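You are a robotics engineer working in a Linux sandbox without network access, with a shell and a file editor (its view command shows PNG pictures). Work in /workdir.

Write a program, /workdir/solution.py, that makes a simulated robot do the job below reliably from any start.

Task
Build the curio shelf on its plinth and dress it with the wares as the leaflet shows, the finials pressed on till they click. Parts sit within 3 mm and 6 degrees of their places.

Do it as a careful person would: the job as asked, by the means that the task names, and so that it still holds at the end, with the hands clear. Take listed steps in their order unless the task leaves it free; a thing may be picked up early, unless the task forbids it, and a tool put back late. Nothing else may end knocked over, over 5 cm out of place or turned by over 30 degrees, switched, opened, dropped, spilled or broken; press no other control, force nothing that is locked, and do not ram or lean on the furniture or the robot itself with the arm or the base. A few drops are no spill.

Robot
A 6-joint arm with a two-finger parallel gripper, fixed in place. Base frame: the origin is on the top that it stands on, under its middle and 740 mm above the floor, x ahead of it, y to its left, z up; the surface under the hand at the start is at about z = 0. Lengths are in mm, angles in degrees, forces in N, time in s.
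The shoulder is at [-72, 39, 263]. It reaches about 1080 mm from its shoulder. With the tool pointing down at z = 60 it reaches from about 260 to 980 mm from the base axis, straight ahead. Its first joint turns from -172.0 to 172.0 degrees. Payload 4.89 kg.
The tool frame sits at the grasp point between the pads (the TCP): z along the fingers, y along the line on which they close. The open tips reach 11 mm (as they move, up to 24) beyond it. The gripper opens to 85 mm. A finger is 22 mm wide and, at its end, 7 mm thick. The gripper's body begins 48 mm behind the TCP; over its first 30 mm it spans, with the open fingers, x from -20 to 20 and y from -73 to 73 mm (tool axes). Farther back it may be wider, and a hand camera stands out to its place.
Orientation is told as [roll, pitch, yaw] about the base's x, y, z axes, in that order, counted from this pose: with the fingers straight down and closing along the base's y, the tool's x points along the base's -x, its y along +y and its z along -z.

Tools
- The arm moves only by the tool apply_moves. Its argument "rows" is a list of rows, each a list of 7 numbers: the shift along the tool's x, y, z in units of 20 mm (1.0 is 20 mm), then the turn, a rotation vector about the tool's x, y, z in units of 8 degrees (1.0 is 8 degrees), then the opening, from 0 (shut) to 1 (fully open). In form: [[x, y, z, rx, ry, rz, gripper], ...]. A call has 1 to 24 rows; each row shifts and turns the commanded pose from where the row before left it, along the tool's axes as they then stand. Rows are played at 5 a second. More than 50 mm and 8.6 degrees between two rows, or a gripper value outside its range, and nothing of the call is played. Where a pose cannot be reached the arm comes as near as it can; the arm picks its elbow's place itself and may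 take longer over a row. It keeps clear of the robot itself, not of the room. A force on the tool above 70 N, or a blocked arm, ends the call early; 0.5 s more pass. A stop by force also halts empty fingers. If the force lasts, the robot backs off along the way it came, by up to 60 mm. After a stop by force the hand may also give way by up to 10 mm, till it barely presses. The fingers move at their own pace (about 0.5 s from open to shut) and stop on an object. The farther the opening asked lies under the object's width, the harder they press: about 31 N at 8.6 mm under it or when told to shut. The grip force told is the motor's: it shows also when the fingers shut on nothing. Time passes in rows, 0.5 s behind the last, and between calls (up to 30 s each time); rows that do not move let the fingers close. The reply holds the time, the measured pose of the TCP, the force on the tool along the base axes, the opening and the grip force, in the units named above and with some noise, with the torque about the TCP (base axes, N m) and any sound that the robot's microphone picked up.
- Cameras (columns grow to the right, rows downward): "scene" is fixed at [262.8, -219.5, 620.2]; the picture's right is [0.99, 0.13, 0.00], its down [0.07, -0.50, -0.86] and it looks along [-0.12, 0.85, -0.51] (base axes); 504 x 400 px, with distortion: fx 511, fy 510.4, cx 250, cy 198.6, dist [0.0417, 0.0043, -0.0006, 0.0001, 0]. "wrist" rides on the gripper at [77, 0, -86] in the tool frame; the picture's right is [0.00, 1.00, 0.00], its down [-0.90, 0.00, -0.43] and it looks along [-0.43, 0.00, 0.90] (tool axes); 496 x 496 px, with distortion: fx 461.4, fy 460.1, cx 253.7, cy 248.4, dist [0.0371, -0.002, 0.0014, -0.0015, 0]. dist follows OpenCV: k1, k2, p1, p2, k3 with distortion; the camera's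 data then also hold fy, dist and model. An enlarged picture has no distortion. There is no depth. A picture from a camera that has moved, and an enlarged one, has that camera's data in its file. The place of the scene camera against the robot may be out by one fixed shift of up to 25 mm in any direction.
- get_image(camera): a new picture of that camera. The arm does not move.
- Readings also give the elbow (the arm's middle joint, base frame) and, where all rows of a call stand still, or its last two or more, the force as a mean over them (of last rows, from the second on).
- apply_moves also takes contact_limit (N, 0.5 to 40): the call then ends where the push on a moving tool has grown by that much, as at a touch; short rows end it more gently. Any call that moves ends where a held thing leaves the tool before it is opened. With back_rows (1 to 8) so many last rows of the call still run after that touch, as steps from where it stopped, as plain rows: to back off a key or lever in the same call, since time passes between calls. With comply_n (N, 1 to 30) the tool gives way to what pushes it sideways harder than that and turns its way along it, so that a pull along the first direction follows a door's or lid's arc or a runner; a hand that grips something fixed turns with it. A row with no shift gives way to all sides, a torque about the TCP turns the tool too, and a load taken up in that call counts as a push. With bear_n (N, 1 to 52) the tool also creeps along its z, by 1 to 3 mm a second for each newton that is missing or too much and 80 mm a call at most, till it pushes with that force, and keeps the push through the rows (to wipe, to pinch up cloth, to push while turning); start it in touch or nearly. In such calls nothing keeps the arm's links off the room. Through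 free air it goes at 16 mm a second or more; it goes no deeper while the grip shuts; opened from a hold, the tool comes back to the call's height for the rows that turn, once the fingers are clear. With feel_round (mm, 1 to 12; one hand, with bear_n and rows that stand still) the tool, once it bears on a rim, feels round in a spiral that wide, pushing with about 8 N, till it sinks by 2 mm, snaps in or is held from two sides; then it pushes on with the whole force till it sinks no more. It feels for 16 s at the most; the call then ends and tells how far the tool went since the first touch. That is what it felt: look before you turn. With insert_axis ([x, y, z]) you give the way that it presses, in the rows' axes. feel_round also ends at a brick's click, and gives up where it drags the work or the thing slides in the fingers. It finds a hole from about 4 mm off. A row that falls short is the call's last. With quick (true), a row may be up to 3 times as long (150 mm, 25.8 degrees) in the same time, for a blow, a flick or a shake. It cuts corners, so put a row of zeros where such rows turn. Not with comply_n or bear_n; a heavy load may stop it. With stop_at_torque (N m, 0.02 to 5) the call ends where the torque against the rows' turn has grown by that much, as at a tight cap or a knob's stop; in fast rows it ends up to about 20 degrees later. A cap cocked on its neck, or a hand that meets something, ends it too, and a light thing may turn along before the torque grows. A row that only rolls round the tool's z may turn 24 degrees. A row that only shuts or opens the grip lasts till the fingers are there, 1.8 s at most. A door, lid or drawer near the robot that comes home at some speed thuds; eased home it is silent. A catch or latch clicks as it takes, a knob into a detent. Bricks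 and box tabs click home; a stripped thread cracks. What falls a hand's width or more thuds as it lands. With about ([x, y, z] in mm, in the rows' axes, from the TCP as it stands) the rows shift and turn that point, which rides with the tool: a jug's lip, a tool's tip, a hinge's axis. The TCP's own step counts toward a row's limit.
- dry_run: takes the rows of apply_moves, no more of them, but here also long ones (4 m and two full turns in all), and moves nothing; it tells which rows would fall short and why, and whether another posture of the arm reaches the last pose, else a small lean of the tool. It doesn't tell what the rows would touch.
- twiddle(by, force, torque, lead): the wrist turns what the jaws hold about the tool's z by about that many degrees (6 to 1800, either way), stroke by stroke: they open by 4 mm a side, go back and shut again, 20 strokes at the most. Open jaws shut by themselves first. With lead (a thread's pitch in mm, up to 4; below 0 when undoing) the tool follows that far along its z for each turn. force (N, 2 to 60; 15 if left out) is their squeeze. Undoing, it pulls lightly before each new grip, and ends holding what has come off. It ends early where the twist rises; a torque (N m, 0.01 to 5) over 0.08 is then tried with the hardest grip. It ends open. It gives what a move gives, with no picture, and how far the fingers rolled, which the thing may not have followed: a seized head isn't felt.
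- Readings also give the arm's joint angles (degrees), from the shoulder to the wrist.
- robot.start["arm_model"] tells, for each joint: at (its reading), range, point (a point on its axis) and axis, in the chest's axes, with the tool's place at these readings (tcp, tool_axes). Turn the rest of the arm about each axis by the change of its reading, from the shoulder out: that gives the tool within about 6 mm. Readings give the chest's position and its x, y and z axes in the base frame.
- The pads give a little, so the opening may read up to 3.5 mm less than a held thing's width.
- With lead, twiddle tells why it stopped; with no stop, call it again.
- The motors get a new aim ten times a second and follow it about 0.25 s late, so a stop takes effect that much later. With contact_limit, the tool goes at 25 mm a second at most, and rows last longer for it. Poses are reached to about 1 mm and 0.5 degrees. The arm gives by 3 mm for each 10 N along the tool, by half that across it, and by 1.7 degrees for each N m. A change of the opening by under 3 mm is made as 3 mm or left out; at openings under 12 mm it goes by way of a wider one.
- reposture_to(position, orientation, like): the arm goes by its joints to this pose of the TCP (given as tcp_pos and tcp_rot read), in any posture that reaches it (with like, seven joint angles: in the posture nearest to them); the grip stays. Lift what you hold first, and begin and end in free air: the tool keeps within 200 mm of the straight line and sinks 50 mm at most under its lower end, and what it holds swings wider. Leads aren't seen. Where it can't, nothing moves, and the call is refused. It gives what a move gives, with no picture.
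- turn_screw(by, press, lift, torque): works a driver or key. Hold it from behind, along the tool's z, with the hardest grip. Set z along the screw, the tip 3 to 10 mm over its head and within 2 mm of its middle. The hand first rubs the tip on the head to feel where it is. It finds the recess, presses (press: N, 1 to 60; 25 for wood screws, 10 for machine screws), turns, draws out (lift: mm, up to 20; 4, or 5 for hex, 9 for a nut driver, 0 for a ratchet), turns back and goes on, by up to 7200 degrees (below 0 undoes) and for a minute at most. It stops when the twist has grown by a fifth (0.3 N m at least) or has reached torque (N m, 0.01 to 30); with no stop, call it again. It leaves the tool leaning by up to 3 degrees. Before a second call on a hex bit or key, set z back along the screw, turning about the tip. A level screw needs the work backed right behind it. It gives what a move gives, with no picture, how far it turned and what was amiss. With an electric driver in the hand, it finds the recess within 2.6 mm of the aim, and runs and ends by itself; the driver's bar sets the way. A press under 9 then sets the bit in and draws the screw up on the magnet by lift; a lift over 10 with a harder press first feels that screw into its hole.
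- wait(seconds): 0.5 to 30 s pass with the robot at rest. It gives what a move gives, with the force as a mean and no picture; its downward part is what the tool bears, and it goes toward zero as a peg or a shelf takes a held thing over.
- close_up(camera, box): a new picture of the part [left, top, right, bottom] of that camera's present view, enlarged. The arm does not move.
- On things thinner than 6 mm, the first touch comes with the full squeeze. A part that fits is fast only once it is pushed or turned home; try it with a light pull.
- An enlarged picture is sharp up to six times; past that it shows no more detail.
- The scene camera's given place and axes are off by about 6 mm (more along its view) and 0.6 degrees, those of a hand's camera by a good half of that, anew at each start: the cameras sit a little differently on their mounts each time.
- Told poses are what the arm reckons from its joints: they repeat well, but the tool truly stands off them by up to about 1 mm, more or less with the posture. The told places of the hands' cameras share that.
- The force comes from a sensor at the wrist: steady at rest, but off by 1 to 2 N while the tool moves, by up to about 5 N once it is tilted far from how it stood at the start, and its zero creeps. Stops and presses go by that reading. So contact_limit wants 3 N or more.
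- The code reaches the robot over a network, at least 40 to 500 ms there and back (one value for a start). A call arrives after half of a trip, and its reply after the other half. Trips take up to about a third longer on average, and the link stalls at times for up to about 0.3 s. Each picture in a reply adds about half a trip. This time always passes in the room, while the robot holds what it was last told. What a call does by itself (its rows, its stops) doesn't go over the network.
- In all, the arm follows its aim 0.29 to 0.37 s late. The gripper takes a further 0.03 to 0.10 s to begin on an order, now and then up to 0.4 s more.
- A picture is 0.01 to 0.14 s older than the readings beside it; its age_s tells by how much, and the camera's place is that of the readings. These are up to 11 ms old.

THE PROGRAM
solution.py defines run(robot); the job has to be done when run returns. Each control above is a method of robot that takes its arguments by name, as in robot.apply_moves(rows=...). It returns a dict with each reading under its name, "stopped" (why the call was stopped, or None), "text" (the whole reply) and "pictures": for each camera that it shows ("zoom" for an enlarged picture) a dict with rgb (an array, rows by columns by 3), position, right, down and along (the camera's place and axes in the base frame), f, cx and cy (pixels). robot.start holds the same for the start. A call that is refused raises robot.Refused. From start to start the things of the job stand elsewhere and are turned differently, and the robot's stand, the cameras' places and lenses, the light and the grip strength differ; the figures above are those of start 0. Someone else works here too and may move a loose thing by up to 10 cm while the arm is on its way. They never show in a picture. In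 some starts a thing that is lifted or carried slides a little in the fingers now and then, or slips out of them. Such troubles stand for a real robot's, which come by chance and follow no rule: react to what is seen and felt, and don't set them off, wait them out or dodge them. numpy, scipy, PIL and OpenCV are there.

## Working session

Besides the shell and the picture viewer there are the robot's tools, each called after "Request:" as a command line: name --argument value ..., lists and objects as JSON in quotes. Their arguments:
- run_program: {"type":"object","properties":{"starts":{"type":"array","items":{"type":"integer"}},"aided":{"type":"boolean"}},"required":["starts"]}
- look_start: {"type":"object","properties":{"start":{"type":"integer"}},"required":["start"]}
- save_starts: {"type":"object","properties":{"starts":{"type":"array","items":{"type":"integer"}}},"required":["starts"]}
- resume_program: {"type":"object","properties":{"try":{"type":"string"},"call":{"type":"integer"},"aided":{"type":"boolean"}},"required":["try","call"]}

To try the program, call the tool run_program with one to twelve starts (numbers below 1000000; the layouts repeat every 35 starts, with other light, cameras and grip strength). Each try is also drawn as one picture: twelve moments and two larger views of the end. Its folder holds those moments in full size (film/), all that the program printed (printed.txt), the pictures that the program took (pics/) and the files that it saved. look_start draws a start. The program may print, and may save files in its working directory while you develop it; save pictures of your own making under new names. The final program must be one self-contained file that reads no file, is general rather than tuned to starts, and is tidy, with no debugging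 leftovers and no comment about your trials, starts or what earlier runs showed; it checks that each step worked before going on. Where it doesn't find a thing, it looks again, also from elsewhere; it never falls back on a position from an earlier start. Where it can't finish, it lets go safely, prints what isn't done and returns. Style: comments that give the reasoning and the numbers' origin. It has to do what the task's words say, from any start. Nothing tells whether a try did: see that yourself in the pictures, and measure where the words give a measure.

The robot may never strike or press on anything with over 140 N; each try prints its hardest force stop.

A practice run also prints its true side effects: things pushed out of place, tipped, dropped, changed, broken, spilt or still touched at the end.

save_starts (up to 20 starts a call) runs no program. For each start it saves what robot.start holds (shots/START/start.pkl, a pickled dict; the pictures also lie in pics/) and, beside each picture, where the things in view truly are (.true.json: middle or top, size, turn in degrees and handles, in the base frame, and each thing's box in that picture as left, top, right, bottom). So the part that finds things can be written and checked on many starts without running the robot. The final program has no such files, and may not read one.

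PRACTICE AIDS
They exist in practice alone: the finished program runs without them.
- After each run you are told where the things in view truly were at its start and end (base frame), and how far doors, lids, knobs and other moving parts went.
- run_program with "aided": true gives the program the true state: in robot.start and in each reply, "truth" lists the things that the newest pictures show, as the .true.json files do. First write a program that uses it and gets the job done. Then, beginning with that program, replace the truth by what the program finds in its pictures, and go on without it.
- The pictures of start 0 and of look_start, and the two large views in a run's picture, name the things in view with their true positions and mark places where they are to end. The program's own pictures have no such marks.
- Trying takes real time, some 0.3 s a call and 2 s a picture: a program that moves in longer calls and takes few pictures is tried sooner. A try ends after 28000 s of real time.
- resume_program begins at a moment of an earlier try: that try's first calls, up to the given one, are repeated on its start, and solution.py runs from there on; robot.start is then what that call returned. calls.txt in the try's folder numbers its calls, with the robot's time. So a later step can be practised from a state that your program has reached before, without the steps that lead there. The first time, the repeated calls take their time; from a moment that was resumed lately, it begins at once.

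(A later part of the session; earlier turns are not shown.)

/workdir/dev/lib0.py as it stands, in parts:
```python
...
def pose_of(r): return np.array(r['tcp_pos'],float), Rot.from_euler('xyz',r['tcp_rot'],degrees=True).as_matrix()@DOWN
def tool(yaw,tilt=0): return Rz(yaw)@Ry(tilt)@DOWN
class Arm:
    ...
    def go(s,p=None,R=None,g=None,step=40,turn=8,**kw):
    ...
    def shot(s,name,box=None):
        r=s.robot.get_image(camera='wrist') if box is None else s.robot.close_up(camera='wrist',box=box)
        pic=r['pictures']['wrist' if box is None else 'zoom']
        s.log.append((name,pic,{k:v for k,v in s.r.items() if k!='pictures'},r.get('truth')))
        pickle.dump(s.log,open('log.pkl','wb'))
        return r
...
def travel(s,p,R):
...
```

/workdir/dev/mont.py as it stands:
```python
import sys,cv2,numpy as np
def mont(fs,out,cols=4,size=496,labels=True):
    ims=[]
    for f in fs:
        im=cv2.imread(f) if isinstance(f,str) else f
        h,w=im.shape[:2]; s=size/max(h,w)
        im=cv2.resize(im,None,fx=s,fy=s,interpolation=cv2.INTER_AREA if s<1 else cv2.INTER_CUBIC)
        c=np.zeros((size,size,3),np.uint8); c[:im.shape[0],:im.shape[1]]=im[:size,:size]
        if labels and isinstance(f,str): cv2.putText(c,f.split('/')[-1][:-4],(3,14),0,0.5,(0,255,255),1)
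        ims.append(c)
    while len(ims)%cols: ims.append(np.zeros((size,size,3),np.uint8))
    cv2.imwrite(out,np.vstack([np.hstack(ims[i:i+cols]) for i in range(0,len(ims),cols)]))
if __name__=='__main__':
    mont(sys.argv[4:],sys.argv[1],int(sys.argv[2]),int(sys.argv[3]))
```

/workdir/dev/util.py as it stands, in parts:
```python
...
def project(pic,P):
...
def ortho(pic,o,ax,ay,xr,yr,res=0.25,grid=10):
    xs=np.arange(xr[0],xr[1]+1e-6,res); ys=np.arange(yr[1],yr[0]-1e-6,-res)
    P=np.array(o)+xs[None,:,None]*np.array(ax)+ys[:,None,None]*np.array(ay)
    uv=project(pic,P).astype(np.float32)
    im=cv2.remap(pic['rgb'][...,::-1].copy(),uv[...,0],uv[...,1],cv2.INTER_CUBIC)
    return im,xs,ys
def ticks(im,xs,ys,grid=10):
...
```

View /workdir/v/a.png

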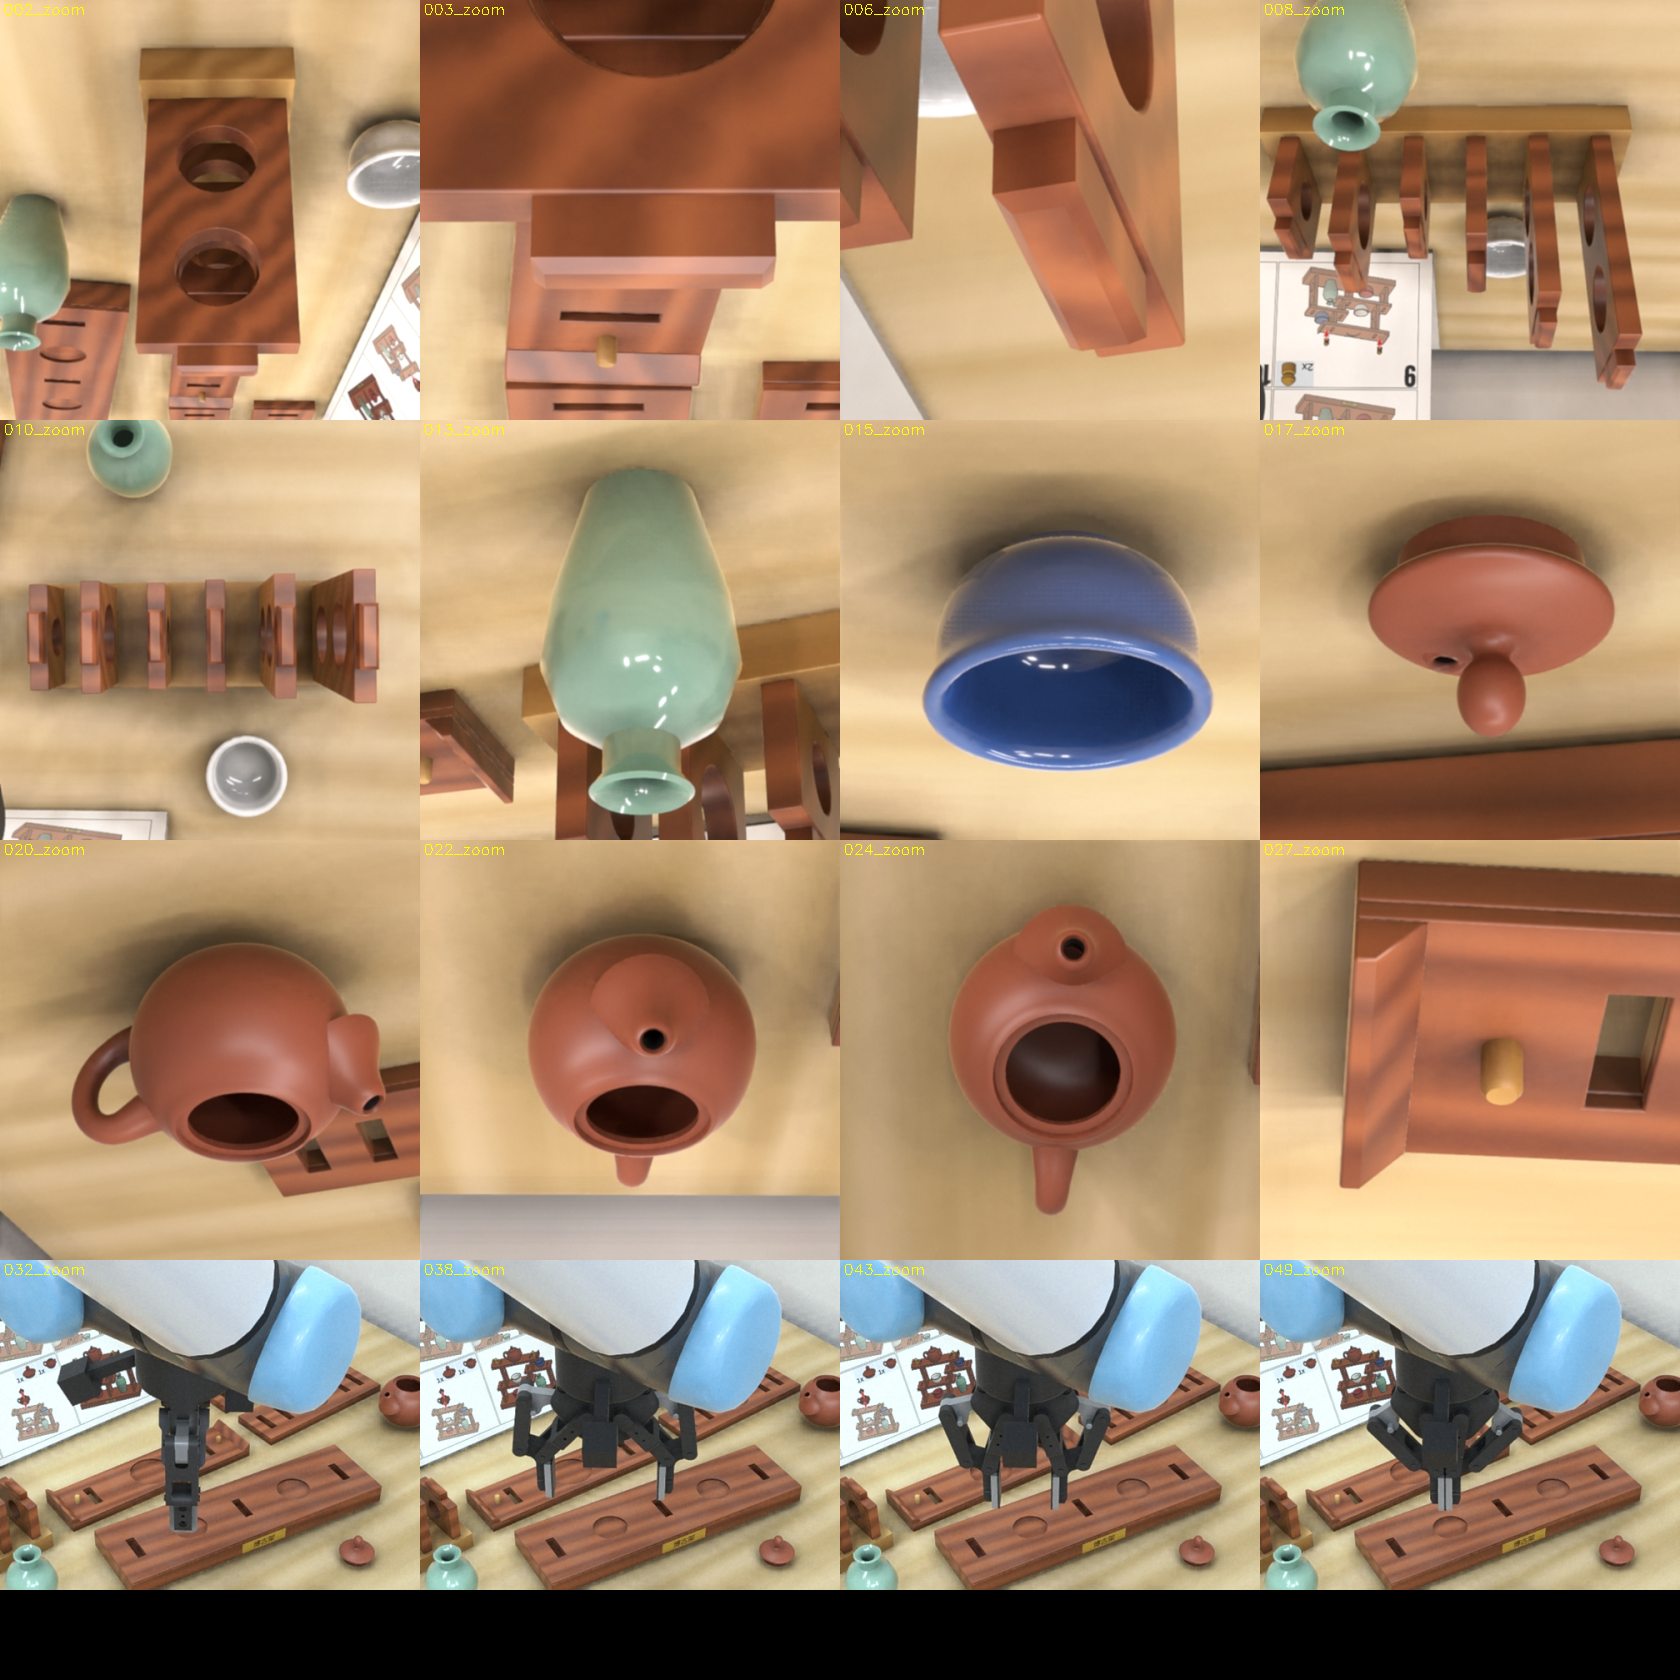

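```bash
cd /workdir
cd dev; cat > m2.py <<'E'
from util import *
from mont import mont
L=pickle.load(open('../runs/007_start20/log.pkl','rb'))
print([(i,l[0]) for i,l in enumerate(L)])
def ax(y): y=np.radians(y); return np.array([np.cos(y),np.sin(y),0]),np.array([-np.sin(y),np.cos(y),0])
Z=np.array([0,0,1.]); out=[]
a,b=ax(46); o=np.array([-72,464,0.])-5*a
out.append(ticks(*ortho(L[0][1],o,b,Z,(-70,70),(0,140),0.25)))
out.append(ticks(*ortho(L[1][1],o+a,b,Z,(-25,25),(100,150),0.1),5))
o=np.array([-5,533,0.])-29*b
out.append(ticks(*ortho(L[3][1],o,a,Z,(-120,100),(-20,200),0.4),20))
for i in (13,15,17):
    p=np.array(L[i][2]['tcp_pos']); a,b=ax(5)
    im=ticks(*ortho(L[i-1][1],p,a,Z,(-120,120),(-40,200),0.4),20); out.append(im)
mont(out,'../v/a.png',3,600)
E
python3 m2.py
```

```text
[(0, 'tallest'), (1, 'tenon'), (2, 'tenon side'), (3, 'rack'), (4, 'racktop'), (5, 'vase'), (6, 'cup'), (7, 'lid'), (8, 'pot'), (9, 'pot'), (10, 'pot'), (11, 'pin'), (12, 'grip'), (13, 'fing'), (14, 'grip'), (15, 'fing'), (16, 'grip'), (17, 'fing'), (18, 'grip'), (19, 'fing'), (20, 'arm')]
```

View /workdir/v/a.png

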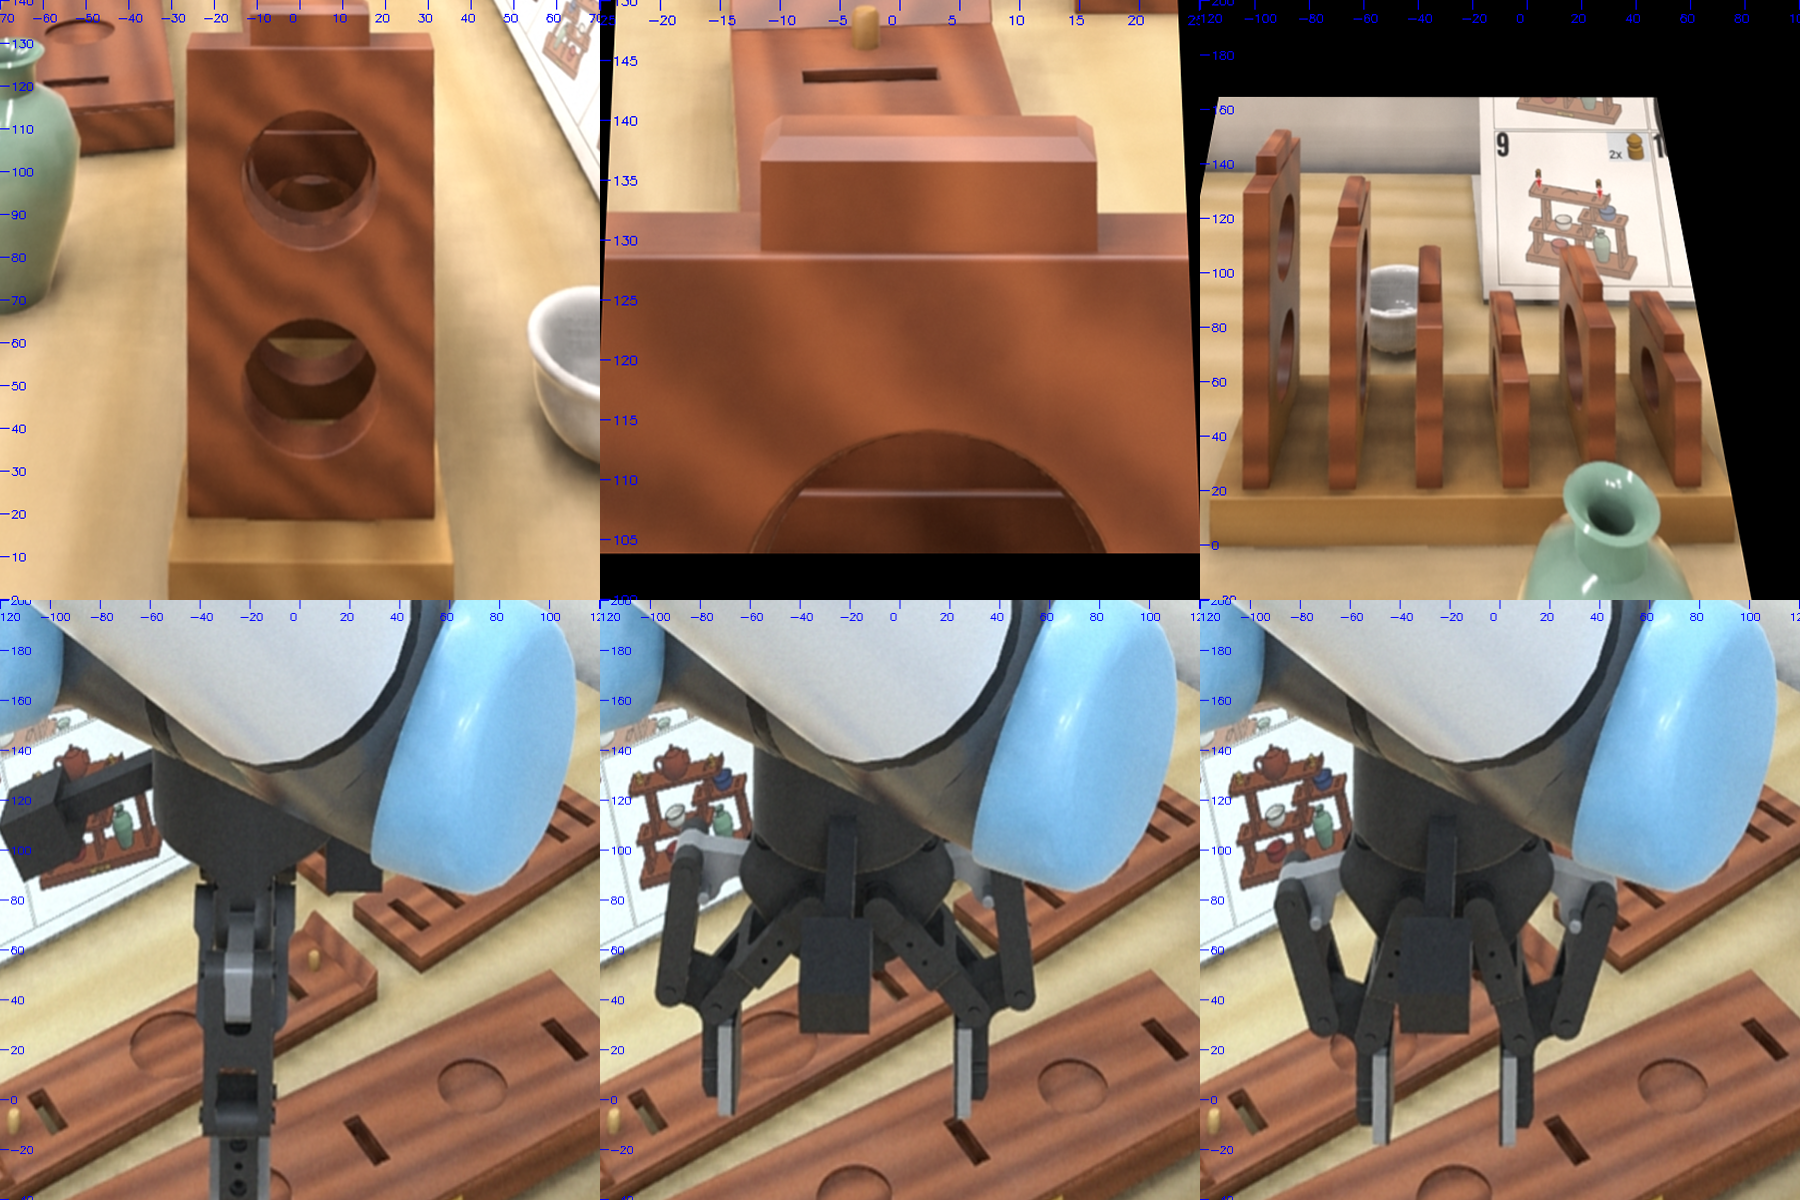

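```bash
cd /workdir/dev; python3 - <<'E'
import pickle,numpy as np,json
exec(open('lib0.py').read())
M=[]
for s in range(35):
    d=pickle.load(open(f'../shots/{s}/start.pkl','rb')); p,R=pose_of(d); w=d['pictures']['wrist']
    M.append([*(R.T@(w['position']-p)),*(R.T@w['along']*100),*(R.T@w['right']*100),w['cx'],w['cy'],w['fy'],w['dist'][0]])
M=np.array(M); print(M.mean(0)); print(M.std(0))
order=set()
for s in range(35):
    T=json.load(open(f'../shots/{s}/pics/000_scene.true.json'))['things']
    U=[t for t in T if 'upright' in t['name']]
    if len(U)==6:
        y=np.radians(U[0]['yaw']); U.sort(key=lambda t:t['centre'][0]*np.cos(y)+t['centre'][1]*np.sin(y))
        order.add(tuple(t['name'] for t in U))
print(order)
E
cat > e3.py <<'E'
def run(robot):
    a=Arm(robot); t0=time.time()
    c=robot.start['pictures']['scene']; hit=c['position']-c['along']*c['position'][2]/c['along'][2]
    th=np.degrees(np.arctan2(hit[1],hit[0]-60))
    az=[th+d for d in (-50,-25,0,25,50)]
    cur=np.degrees(np.arctan2(a.p[1],a.p[0]-60))
    if cur>th: az=az[::-1]
    for rad,tilt,zz in ((500,0,430),(430,22,440)):
        for t in az:
            a.travel([60+rad*np.cos(np.radians(t)),rad*np.sin(np.radians(t)),zz],tool(t,tilt)); a.go(); a.shot('survey')
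        az=az[::-1]
    a.log.append(('start',None,robot.start,robot.start.get('truth')))
    pickle.dump(a.log,open('log.pkl','wb'))
    import sys; print('\n'*2000,time.time()-t0)
E
sed -i 's/print(.go.,/0 and print("go",/; s/print(.tr.,/0 and print("tr",/' lib0.py; sed -i "s/import sys; print('\\\\n'\*2000,/print(/" e3.py; tail -2 e3.py; cat lib0.py e3.py > ../solution.py
```

```text
[ 76.7    0.06 -85.59 -43.     0.    90.29   0.   100.     0.   253.7  248.4  460.1    0.04]
[0.83 0.74 0.33 0.11 0.07 0.05 0.11 0.   0.08 0.   0.   0.   0.  ]
{('tallest upright', 'tall upright', 'medium upright', 'short upright', 'medium upright', 'short upright')}
    pickle.dump(a.log,open('log.pkl','wb'))
    print(time.time()-t0)
```

Request:
run_program --starts '[1,12,19,23]' --aided true

```text
start 1: the program ran to its end; ended at 30 s after 30 calls; force stops 0; side effects: none; picture: runs/008_start1/film.png
truly, at the start (base frame, mm): shelf plinth middle [64.0, -612.0, 11.0], turned 173.0 degrees; medium upright middle [416.0, -305.0, 48.0], turned -103.0 degrees; medium upright middle [402.0, -368.0, 48.0], turned -103.0 degrees; tallest upright middle [430.0, -243.0, 73.0], turned -103.0 degrees; short upright middle [395.0, -399.0, 38.0], turned -103.0 degrees; tall upright middle [423.0, -274.0, 63.0], turned -103.0 degrees; short upright middle [409.0, -336.0, 38.0], turned -103.0 degrees; long shelf board middle [383.0, -828.0, 5.0], turned -86.0 degrees; short shelf board middle [518.0, -882.0, 5.0], turned -32.0 degrees; top shelf board middle [417.0, -596.0, 9.0], turned -97.0 degrees; show cup middle [251.0, -465.0, 14.0], turned -96.0 degrees; show cup middle [269.0, -363.0, 14.0], turned 163.0 degrees; show cup middle [34.0, -464.0,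 14.0], turned -30.0 degrees; bud vase middle [303.0, -248.0, 40.0], turned 119.0 degrees; show teapot middle [231.0, -784.0, 25.0], turned 157.0 degrees; show teapot lid middle [307.0, -695.0, 14.0], turned 132.0 degrees
truly, at the end (base frame, mm): shelf plinth middle [64.0, -612.0, 11.0], turned 173.0 degrees; medium upright middle [416.0, -305.0, 48.0], turned -103.0 degrees; medium upright middle [402.0, -368.0, 48.0], turned -103.0 degrees; tallest upright middle [430.0, -243.0, 73.0], turned -103.0 degrees; short upright middle [395.0, -399.0, 38.0], turned -103.0 degrees; tall upright middle [423.0, -274.0, 63.0], turned -103.0 degrees; short upright middle [409.0, -336.0, 38.0], turned -103.0 degrees; long shelf board middle [383.0, -828.0, 5.0], turned -86.0 degrees; short shelf board middle [518.0, -882.0, 5.0], turned -32.0 degrees; top shelf board middle [417.0, -596.0, 9.0], turned -97.0 degrees; show cup middle [251.0, -465.0, 14.0], turned -96.0 degrees; show cup middle [269.0, -363.0, 14.0], turned 163.0 degrees; show cup middle [34.0, -464.0, 14.0], turned -30.0 degrees; bud vase middle [303.0, -248.0, 40.0], turned 119.0 degrees; show teapot middle [231.0, -784.0, 25.0], turned 157.0 degrees; show teapot lid middle [307.0, -695.0, 14.0], turned 132.0 degrees
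129.6]
elbow: [-140.9, -256.0, 536.1]
out of reach, approached as far as the arm can: row 1 (row 1: the arm would meet the robot's body; short by 47.0 mm and 1.0 degrees)
joints allow a turn about the tool's z of: [300.0, -40.0]
chest position: [-0.2, -0.1, 263.0]
chest axes: [[1.0, 0.0, 0.0], [0.0, 1.0, 0.0], [0.0, 0.0, 1.0]]
t: 19.4
tcp_pos: [-338.3, -698.0, 431.7]
tcp_rot: [0.1, 0.0, 0.3]
ft_force: [-0.2, 0.1, -0.5]
moment: [-0.01, -0.02, 0.0]
finger_gap: 85.3
grasp_force: 0.1
joint angles: [-129.3, 50.0, 0.0, 19.5, 69.4, 90.0, -129.6]
elbow: [-140.9, -256.0, 536.1]
out of reach, approached as far as the arm can: row 1 (row 1: the arm would meet the robot's body; short by 47.0 mm and 2.0 degrees)
joints allow a turn about the tool's z of: [300.0, -40.0]
chest position: [-0.2, -0.1, 263.0]
chest axes: [[1.0, 0.0, 0.0], [0.0, 1.0, 0.0], [0.0, 0.0, 1.0]]
t: 22.4
tcp_pos: [-338.2, -698.0, 431.7]
tcp_rot: [0.1, 0.0, 0.3]
ft_force: [0.0, -0.1, -0.4]
moment: [0.02, 0.01, 0.0]
finger_gap: 85.3
grasp_force: 0.1
joint angles: [-129.3, 50.0, 0.0, 19.5, 69.4, 90.0, -129.6]
elbow: [-140.9, -256.0, 536.1]
out of reach, approached as far as the arm can: row 1 (row 1: the arm would meet the robot's body; short by 48.0 mm and 5.0 degrees)
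joints allow a turn about the tool's z of: [300.0, -40.0]
chest position: [-0.2, -0.1, 263.0]
chest axes: [[1.0, 0.0, 0.0], [0.0, 1.0, 0.0], [0.0, 0.0, 1.0]]
t: 25.5
tcp_pos: [-338.3, -698.0, 431.7]
tcp_rot: [0.1, 0.0, 0.2]
ft_force: [-0.2, 0.0, -0.3]
moment: [-0.01, -0.02, 0.01]
finger_gap: 85.3
grasp_force: 0.1
joint angles: [-129.3, 50.0, 0.0, 19.5, 69.4, 90.0, -129.6]
elbow: [-140.9, -256.0, 536.1]
out of reach, approached as far as the arm can: row 1 (row 1: the arm would meet the robot's body; short by 41.0 mm and 8.0 degrees)
joints allow a turn about the tool's z of: [300.0, -40.0]
chest position: [-0.2, -0.1, 263.0]
chest axes: [[1.0, 0.0, 0.0], [0.0, 1.0, 0.0], [0.0, 0.0, 1.0]]
t: 28.5
tcp_pos: [-338.3, -698.0, 431.7]
tcp_rot: [0.1, 0.0, 0.3]
ft_force: [-0.3, 0.1, -0.4]
moment: [-0.01, -0.03, 0.01]
finger_gap: 85.3
grasp_force: 0.0
joint angles: [-129.3, 50.0, 0.0, 19.5, 69.4, 90.0, -129.6]
elbow: [-140.9, -256.0, 536.1]
out of reach, approached as far as the arm can: row 1 (row 1: the arm would meet the robot's body; short by 25.0 mm and 8.0 degrees)
joints allow a turn about the tool's z of: [300.0, -40.0]
chest position: [-0.2, -0.1, 263.0]
chest axes: [[1.0, 0.0, 0.0], [0.0, 1.0, 0.0], [0.0, 0.0, 1.0]]
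14.516088008880615

start 12: the program ran to its end; ended at 23 s after 30 calls; force stops 0; side effects: none; picture: runs/008_start12/film.png
truly, at the start (base frame, mm): shelf plinth middle [255.0, -613.0, 11.0], turned -96.0 degrees; medium upright middle [404.0, -309.0, 48.0], turned -78.0 degrees; medium upright middle [418.0, -371.0, 48.0], turned -78.0 degrees; tallest upright middle [391.0, -246.0, 73.0], turned -78.0 degrees; short upright middle [424.0, -403.0, 38.0], turned -78.0 degrees; tall upright middle [398.0, -277.0, 63.0], turned -78.0 degrees; short upright middle [411.0, -340.0, 38.0], turned -78.0 degrees; long shelf board middle [270.0, -823.0, 5.0], turned -172.0 degrees; short shelf board middle [511.0, -862.0, 5.0], turned 7.0 degrees; top shelf board middle [379.0, -593.0, 9.0], turned -102.0 degrees; show cup middle [125.0, -490.0, 14.0], turned -29.0 degrees; show cup middle [119.0, -577.0, 14.0], turned -109.0 degrees; show cup middle [191.0, -411.0, 14.0], turned -99.0 degrees; bud vase middle [239.0, -330.0, 40.0], turned 2.0 degrees; show teapot middle [100.0, -679.0, 25.0], turned -32.0 degrees; show teapot lid middle [69.0, -774.0, 14.0], turned -27.0 degrees
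truly, at the end (base frame, mm): shelf plinth middle [255.0, -613.0, 11.0], turned -96.0 degrees; medium upright middle [404.0, -309.0, 48.0], turned -78.0 degrees; medium upright middle [418.0, -371.0, 48.0], turned -78.0 degrees; tallest upright middle [391.0, -246.0, 73.0], turned -78.0 degrees; short upright middle [424.0, -403.0, 38.0], turned -78.0 degrees; tall upright middle [398.0, -277.0, 63.0], turned -78.0 degrees; short upright middle [411.0, -340.0, 38.0], turned -78.0 degrees; long shelf board middle [270.0, -823.0, 5.0], turned -172.0 degrees; short shelf board middle [511.0, -862.0, 5.0], turned 7.0 degrees; top shelf board middle [379.0, -593.0, 9.0], turned -102.0 degrees; show cup middle [125.0, -490.0, 14.0], turned -29.0 degrees; show cup middle [119.0, -577.0, 14.0], turned -109.0 degrees; show cup middle [191.0, -411.0, 14.0], turned -99.0 degrees; bud vase middle [239.0, -330.0, 40.0], turned 2.0 degrees; show teapot middle [100.0, -679.0, 25.0], turned -32.0 degrees; show teapot lid middle [69.0, -774.0, 14.0], turned -27.0 degrees
t: 1.1
tcp_pos: [-20.2, -496.7, 349.9]
tcp_rot: [0.0, 0.0, -8.1]
ft_force: [0.1, -0.3, -0.4]
moment: [0.06, 0.01, -0.01]
finger_gap: 85.2
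grasp_force: 0.1
joint angles: [-114.6, 0.6, 0.0, 103.6, 104.2, 90.0, -106.5]
elbow: [63.8, -7.0, 688.0]
out of reach, approached as far as the arm can: row 2 (row 2: the arm would meet the robot's body; short by 22.0 mm and 8.0 degrees)
joints allow a turn about the tool's z of: [280.0, -60.0]
chest position: [-0.0, -0.0, 263.1]
chest axes: [[1.0, 0.0, 0.0], [0.0, 1.0, 0.0], [0.0, 0.0, 1.0]]
t: 2.8
tcp_pos: [-20.1, -496.7, 349.8]
tcp_rot: [0.0, 0.0, -8.1]
ft_force: [0.3, -0.4, -0.6]
moment: [0.07, 0.03, 0.0]
finger_gap: 85.2
grasp_force: 0.0
joint angles: [-114.6, 0.6, 0.0, 103.6, 104.2, 90.0, -106.5]
elbow: [63.8, -7.0, 688.0]
out of reach, approached as far as the arm can: row 1 (row 1: the arm would meet the robot's body; short by 11.0 mm and 8.0 degrees)
joints allow a turn about the tool's z of: [280.0, -60.0]
chest position: [-0.0, -0.0, 263.1]
chest axes: [[1.0, 0.0, 0.0], [0.0, 1.0, 0.0], [0.0, 0.0, 1.0]]
t: 20.7
tcp_pos: [-12.3, -422.9, 439.5]
tcp_rot: [0.0, 21.8, -99.3]
ft_force: [0.0, 0.7, -0.7]
moment: [-0.03, -0.02, -0.01]
finger_gap: 85.2
grasp_force: 0.0
joint angles: [-114.6, 2.2, 0.0, 86.0, 67.1, 95.6, -14.2]
elbow: [59.2, -18.0, 688.0]
out of reach, approached as far as the arm can: row 3 (row 3: the arm would meet the robot's body; short by 47.0 mm and 6.0 degrees)
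joints allow a turn about the tool's z of: [180.0, -160.0]
chest position: [-0.0, -0.0, 263.1]
chest axes: [[1.0, -0.0001, 0.0], [0.0001, 1.0, 0.0], [0.0, 0.0, 1.0]]
t: 22.4
tcp_pos: [-12.3, -422.9, 439.4]
tcp_rot: [0.0, 21.8, -99.3]
ft_force: [-0.1, 0.4, -0.6]
moment: [0.0, -0.01, 0.0]
finger_gap: 85.2
grasp_force: 0.0
joint angles: [-114.6, 2.2, 0.0, 86.0, 67.1, 95.7, -14.2]
elbow: [60.1, -18.0, 688.0]
out of reach, approached as far as the arm can: row 1 (row 1: the arm would meet the robot's body; short by 47.0 mm and 6.0 degrees)
joints allow a turn about the tool's z of: [180.0, -160.0]
chest position: [-0.0, -0.0, 263.1]
chest axes: [[1.0, 0.0, 0.0], [0.0, 1.0, 0.0], [0.0, 0.0, 1.0]]
11.645146131515503

start 19: the program ran to its end; ended at 29 s after 30 calls; force stops 0; side effects: none; picture: runs/008_start19/film.png
truly, at the start (base frame, mm): shelf plinth middle [191.0, 588.0, 11.0], turned 46.0 degrees; medium upright middle [-76.0, 472.0, 48.0], turned 44.0 degrees; tallest upright middle [-123.0, 428.0, 73.0], turned 44.0 degrees; tall upright middle [-99.0, 450.0, 63.0], turned 44.0 degrees; short upright middle [-53.0, 494.0, 38.0], turned 44.0 degrees; long shelf board middle [364.0, 874.0, 5.0], turned 40.0 degrees; short shelf board middle [296.0, 973.0, 5.0], turned 136.0 degrees; top shelf board middle [114.0, 669.0, 9.0], turned 38.0 degrees; show cup middle [165.0, 290.0, 14.0], turned 70.0 degrees; show cup middle [373.0, 440.0, 14.0], turned -12.0 degrees; show cup middle [26.0, 426.0, 14.0], turned 35.0 degrees; bud vase middle [-32.0, 358.0, 40.0], turned 7.0 degrees; show teapot middle [385.0, 711.0, 25.0], turned -20.0 degrees; show teapot lid middle [332.0, 608.0, 14.0], turned 26.0 degrees; brass finial middle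 [201.0, 431.0, 8.0], turned -160.0 degrees; brass finial middle [307.0, 512.0, 8.0], turned -55.0 degrees
truly, at the end (base frame, mm): shelf plinth middle [191.0, 588.0, 11.0], turned 46.0 degrees; medium upright middle [-76.0, 472.0, 48.0], turned 44.0 degrees; medium upright middle [-30.0, 516.0, 48.0], turned 44.0 degrees; tallest upright middle [-123.0, 428.0, 73.0], turned 44.0 degrees; short upright middle [-7.0, 538.0, 38.0], turned 44.0 degrees; tall upright middle [-99.0, 450.0, 63.0], turned 44.0 degrees; short upright middle [-53.0, 494.0, 38.0], turned 44.0 degrees; long shelf board middle [364.0, 874.0, 5.0], turned 40.0 degrees; short shelf board middle [296.0, 973.0, 5.0], turned 136.0 degrees; top shelf board middle [114.0, 669.0, 9.0], turned 38.0 degrees; show cup middle [165.0, 290.0, 14.0], turned 70.0 degrees; show cup middle [373.0, 440.0, 14.0], turned -12.0 degrees; show cup middle [26.0, 426.0, 14.0], turned 35.0 degrees; bud vase middle [-32.0, 358.0, 40.0], turned 7.0 degrees; show teapot middle [385.0, 711.0, 25.0], turned -20.0 degrees; show teapot lid middle [332.0, 608.0, 14.0], turned 26.0 degrees
12.425104141235352

start 23: the program ran to its end; ended at 29 s after 30 calls; force stops 0; side effects: none; picture: runs/008_start23/film.png
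truly, at the start (base frame, mm): shelf plinth middle [515.0, -296.0, 11.0], turned -158.0 degrees; medium upright middle [475.0, 37.0, 48.0], turned -55.0 degrees; medium upright middle [511.0, -16.0, 48.0], turned -55.0 degrees; tallest upright middle [438.0, 90.0, 73.0], turned -55.0 degrees; short upright middle [529.0, -42.0, 38.0], turned -55.0 degrees; tall upright middle [456.0, 63.0, 63.0], turned -55.0 degrees; short upright middle [493.0, 11.0, 38.0], turned -55.0 degrees; long shelf board middle [771.0, -349.0, 5.0], turned -153.0 degrees; short shelf board middle [884.0, -247.0, 5.0], turned -45.0 degrees; top shelf board middle [705.0, -121.0, 9.0], turned -57.0 degrees; show cup middle [298.0, -234.0, 14.0], turned -135.0 degrees; show cup middle [350.0, -143.0, 14.0], turned -70.0 degrees; show cup middle [596.0, 185.0, 14.0], turned 141.0 degrees; bud vase middle [442.0, -94.0, 40.0], turned 152.0 degrees; show teapot middle [629.0, -503.0, 25.0], turned 124.0 degrees; show teapot lid middle [575.0, -426.0, 14.0], turned -5.0 degrees
truly, at the end (base frame, mm): shelf plinth middle [515.0, -296.0, 11.0], turned -158.0 degrees; medium upright middle [475.0, 37.0, 48.0], turned -55.0 degrees; medium upright middle [511.0, -16.0, 48.0], turned -55.0 degrees; tallest upright middle [438.0, 90.0, 73.0], turned -55.0 degrees; short upright middle [529.0, -42.0, 38.0], turned -55.0 degrees; tall upright middle [456.0, 63.0, 63.0], turned -55.0 degrees; short upright middle [493.0, 11.0, 38.0], turned -55.0 degrees; long shelf board middle [771.0, -349.0, 5.0], turned -153.0 degrees; short shelf board middle [884.0, -247.0, 5.0], turned -45.0 degrees; top shelf board middle [705.0, -121.0, 9.0], turned -57.0 degrees; show cup middle [298.0, -234.0, 14.0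], turned -135.0 degrees; show cup middle [350.0, -143.0, 14.0], turned -70.0 degrees; show cup middle [596.0, 185.0, 14.0], turned 141.0 degrees; bud vase middle [442.0, -94.0, 40.0], turned 152.0 degrees; show teapot middle [629.0, -503.0, 25.0], turned 124.0 degrees; show teapot lid middle [575.0, -426.0, 14.0], turned -5.0 degrees
12.783329010009766
```

```bash
cd /workdir/dev; cat > m3.py <<'E'
from util import *
from mont import mont
out=[]
for s in (3,14,17,15,12,2):
    d=pickle.load(open(f'../shots/{s}/start.pkl','rb')); p=d['pictures']['scene']
    out.append(ticks(*ortho(p,[0,0,12],[1,0,0],[0,1,0],(-300,300),(-300,300),1.25),50))
mont(out,'../v/a.png',3,480)
L=pickle.load(open('../runs/008_start23/log.pkl','rb'))
mont([l[1]['rgb'][...,::-1] for l in L[:10]],'../v/b.png',5,380)
E
python3 m3.py
```

```text
(no output)
```

View /workdir/v/a.png

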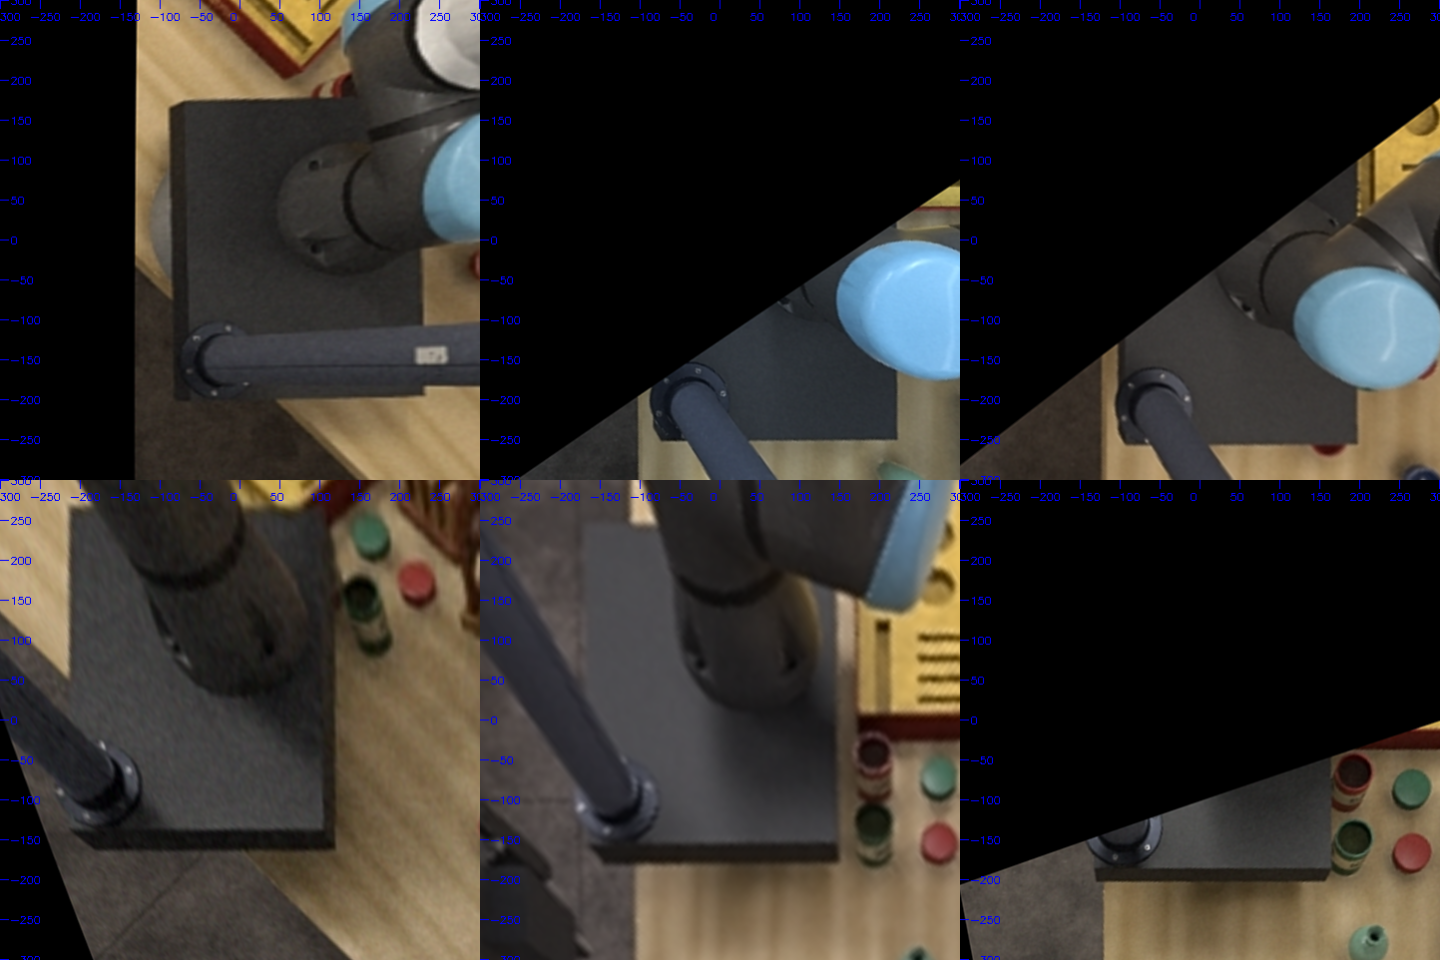

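View /workdir/v/b.png

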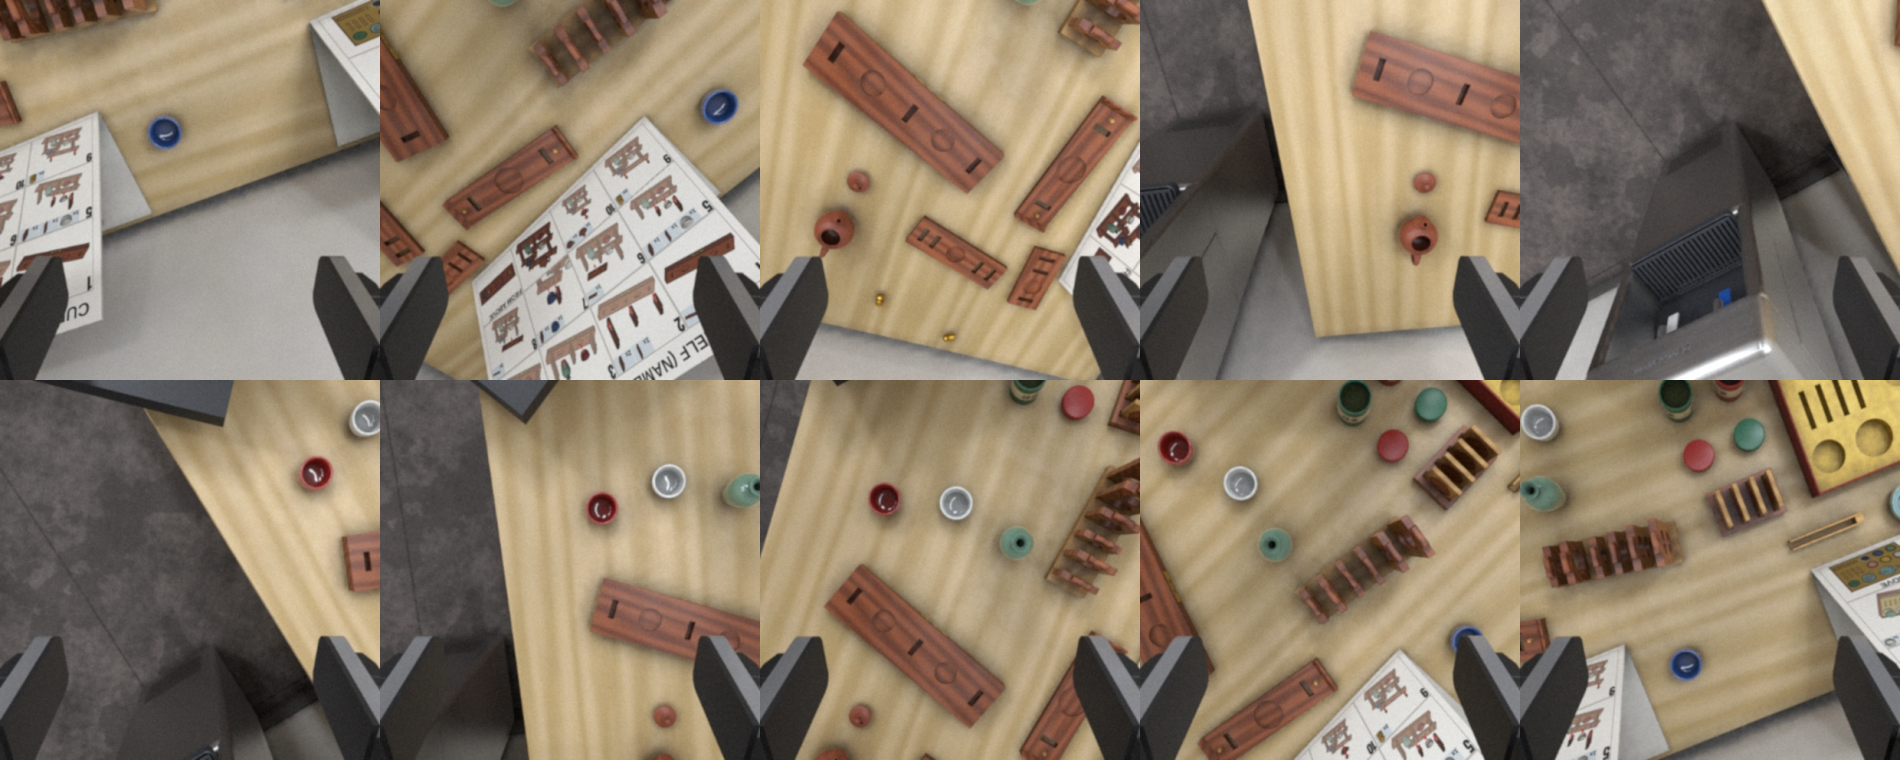

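```bash
cd /workdir/dev
cat > m4.py <<'E'
from util import *
import json
cols={'plinth':(0,0,160),'cup':(255,0,0),'vase':(0,160,0),'teapot':(200,0,200),'finial':(0,200,255),'table':(0,0,0),'upright':(120,120,255)}
can=np.full((900,1200,3),255,np.uint8)
def px(a,b): return (int(400+a*400),int(600-b*300))
for a in np.arange(-1,2.01,.5): cv2.line(can,px(a,-2),px(a,3),(220,220,220)); cv2.putText(can,'%.1f'%a,px(a,-.95),0,.5,(0,0,0))
for b in np.arange(-1,2.01,.5): cv2.line(can,px(-2,b),px(3,b),(220,220,220)); cv2.putText(can,'%.1f'%b,px(-1,b),0,.5,(0,0,0))
rng=np.random.default_rng(0)
for s in range(35):
    d=pickle.load(open(f'../shots/{s}/start.pkl','rb')); p=d['pictures']['wrist']
    im=cv2.GaussianBlur(p['rgb'].astype(np.float32),(0,0),1)+8
    A=np.log(im[...,0]/im[...,1]); B=np.log(im[...,1]/im[...,2])
    m=(A>0.03)&(A<0.3)&(B>0.18)&(B<0.7)&(im[...,1]>90)
    if m.sum()<20000: continue
    a0,b0=np.median(A[m]),np.median(B[m]); print(s,'%.2f %.2f %d'%(a0,b0,np.median(im[...,1][m])),end=' | ')
    def put(P,c):
        uv=project(p,P).round().astype(int)
        for u,v in uv:
            if 0<=u<496 and 0<=v<330: cv2.circle(can,px(A[v,u]-a0,B[v,u]-b0),1,c,-1)
    for t in json.load(open(f'../shots/{s}/pics/000_wrist.true.json'))['things']:
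        k=[k for k in cols if k in t['name'].replace('board','plinth')]
        if not k: continue
        y=np.radians(t['yaw']); R=np.array([[np.cos(y),-np.sin(y),0],[np.sin(y),np.cos(y),0],[0,0,1]])
        put(np.array(t['centre'])+(rng.uniform(-1,1,(60,3))*np.array(t['size'])*0.25)@R.T,cols[k[0]])
    ys,xs=np.nonzero(cv2.dilate(m.astype(np.uint8),np.ones((3,3)))); i=rng.integers(0,len(ys),100)
    for v,u in zip(ys[i],xs[i]): cv2.circle(can,px(A[v,u]-a0,B[v,u]-b0),1,(0,0,0),-1)
cv2.imwrite('../v/a.png',can)
E
python3 m4.py
```

```text
0 0.13 0.29 142 | 1 0.10 0.25 184 | 2 0.13 0.30 167 | 3 0.20 0.36 113 | 4 0.18 0.33 147 | 5 0.13 0.29 158 | 6 0.13 0.26 176 | 7 0.14 0.28 130 | 9 0.12 0.24 156 | 10 0.13 0.29 198 | 11 0.11 0.23 123 | 12 0.16 0.26 150 | 13 0.15 0.29 122 | 14 0.11 0.22 125 | 15 0.14 0.30 148 | 16 0.14 0.27 148 | 17 0.14 0.31 144 | 18 0.16 0.29 162 | 19 0.15 0.30 129 | 20 0.12 0.26 214 | 21 0.12 0.32 164 | 22 0.17 0.33 153 | 23 0.11 0.25 153 | 24 0.20 0.38 137 | 25 0.14 0.32 162 | 26 0.11 0.23 154 | 27 0.20 0.32 142 | 28 0.15 0.29 143 | 29 0.13 0.26 158 | 30 0.18 0.33 133 | 31 0.13 0.28 159 | 32 0.13 0.31 172 | 33 0.18 0.29 121 | 34 0.16 0.31 155 | 
```

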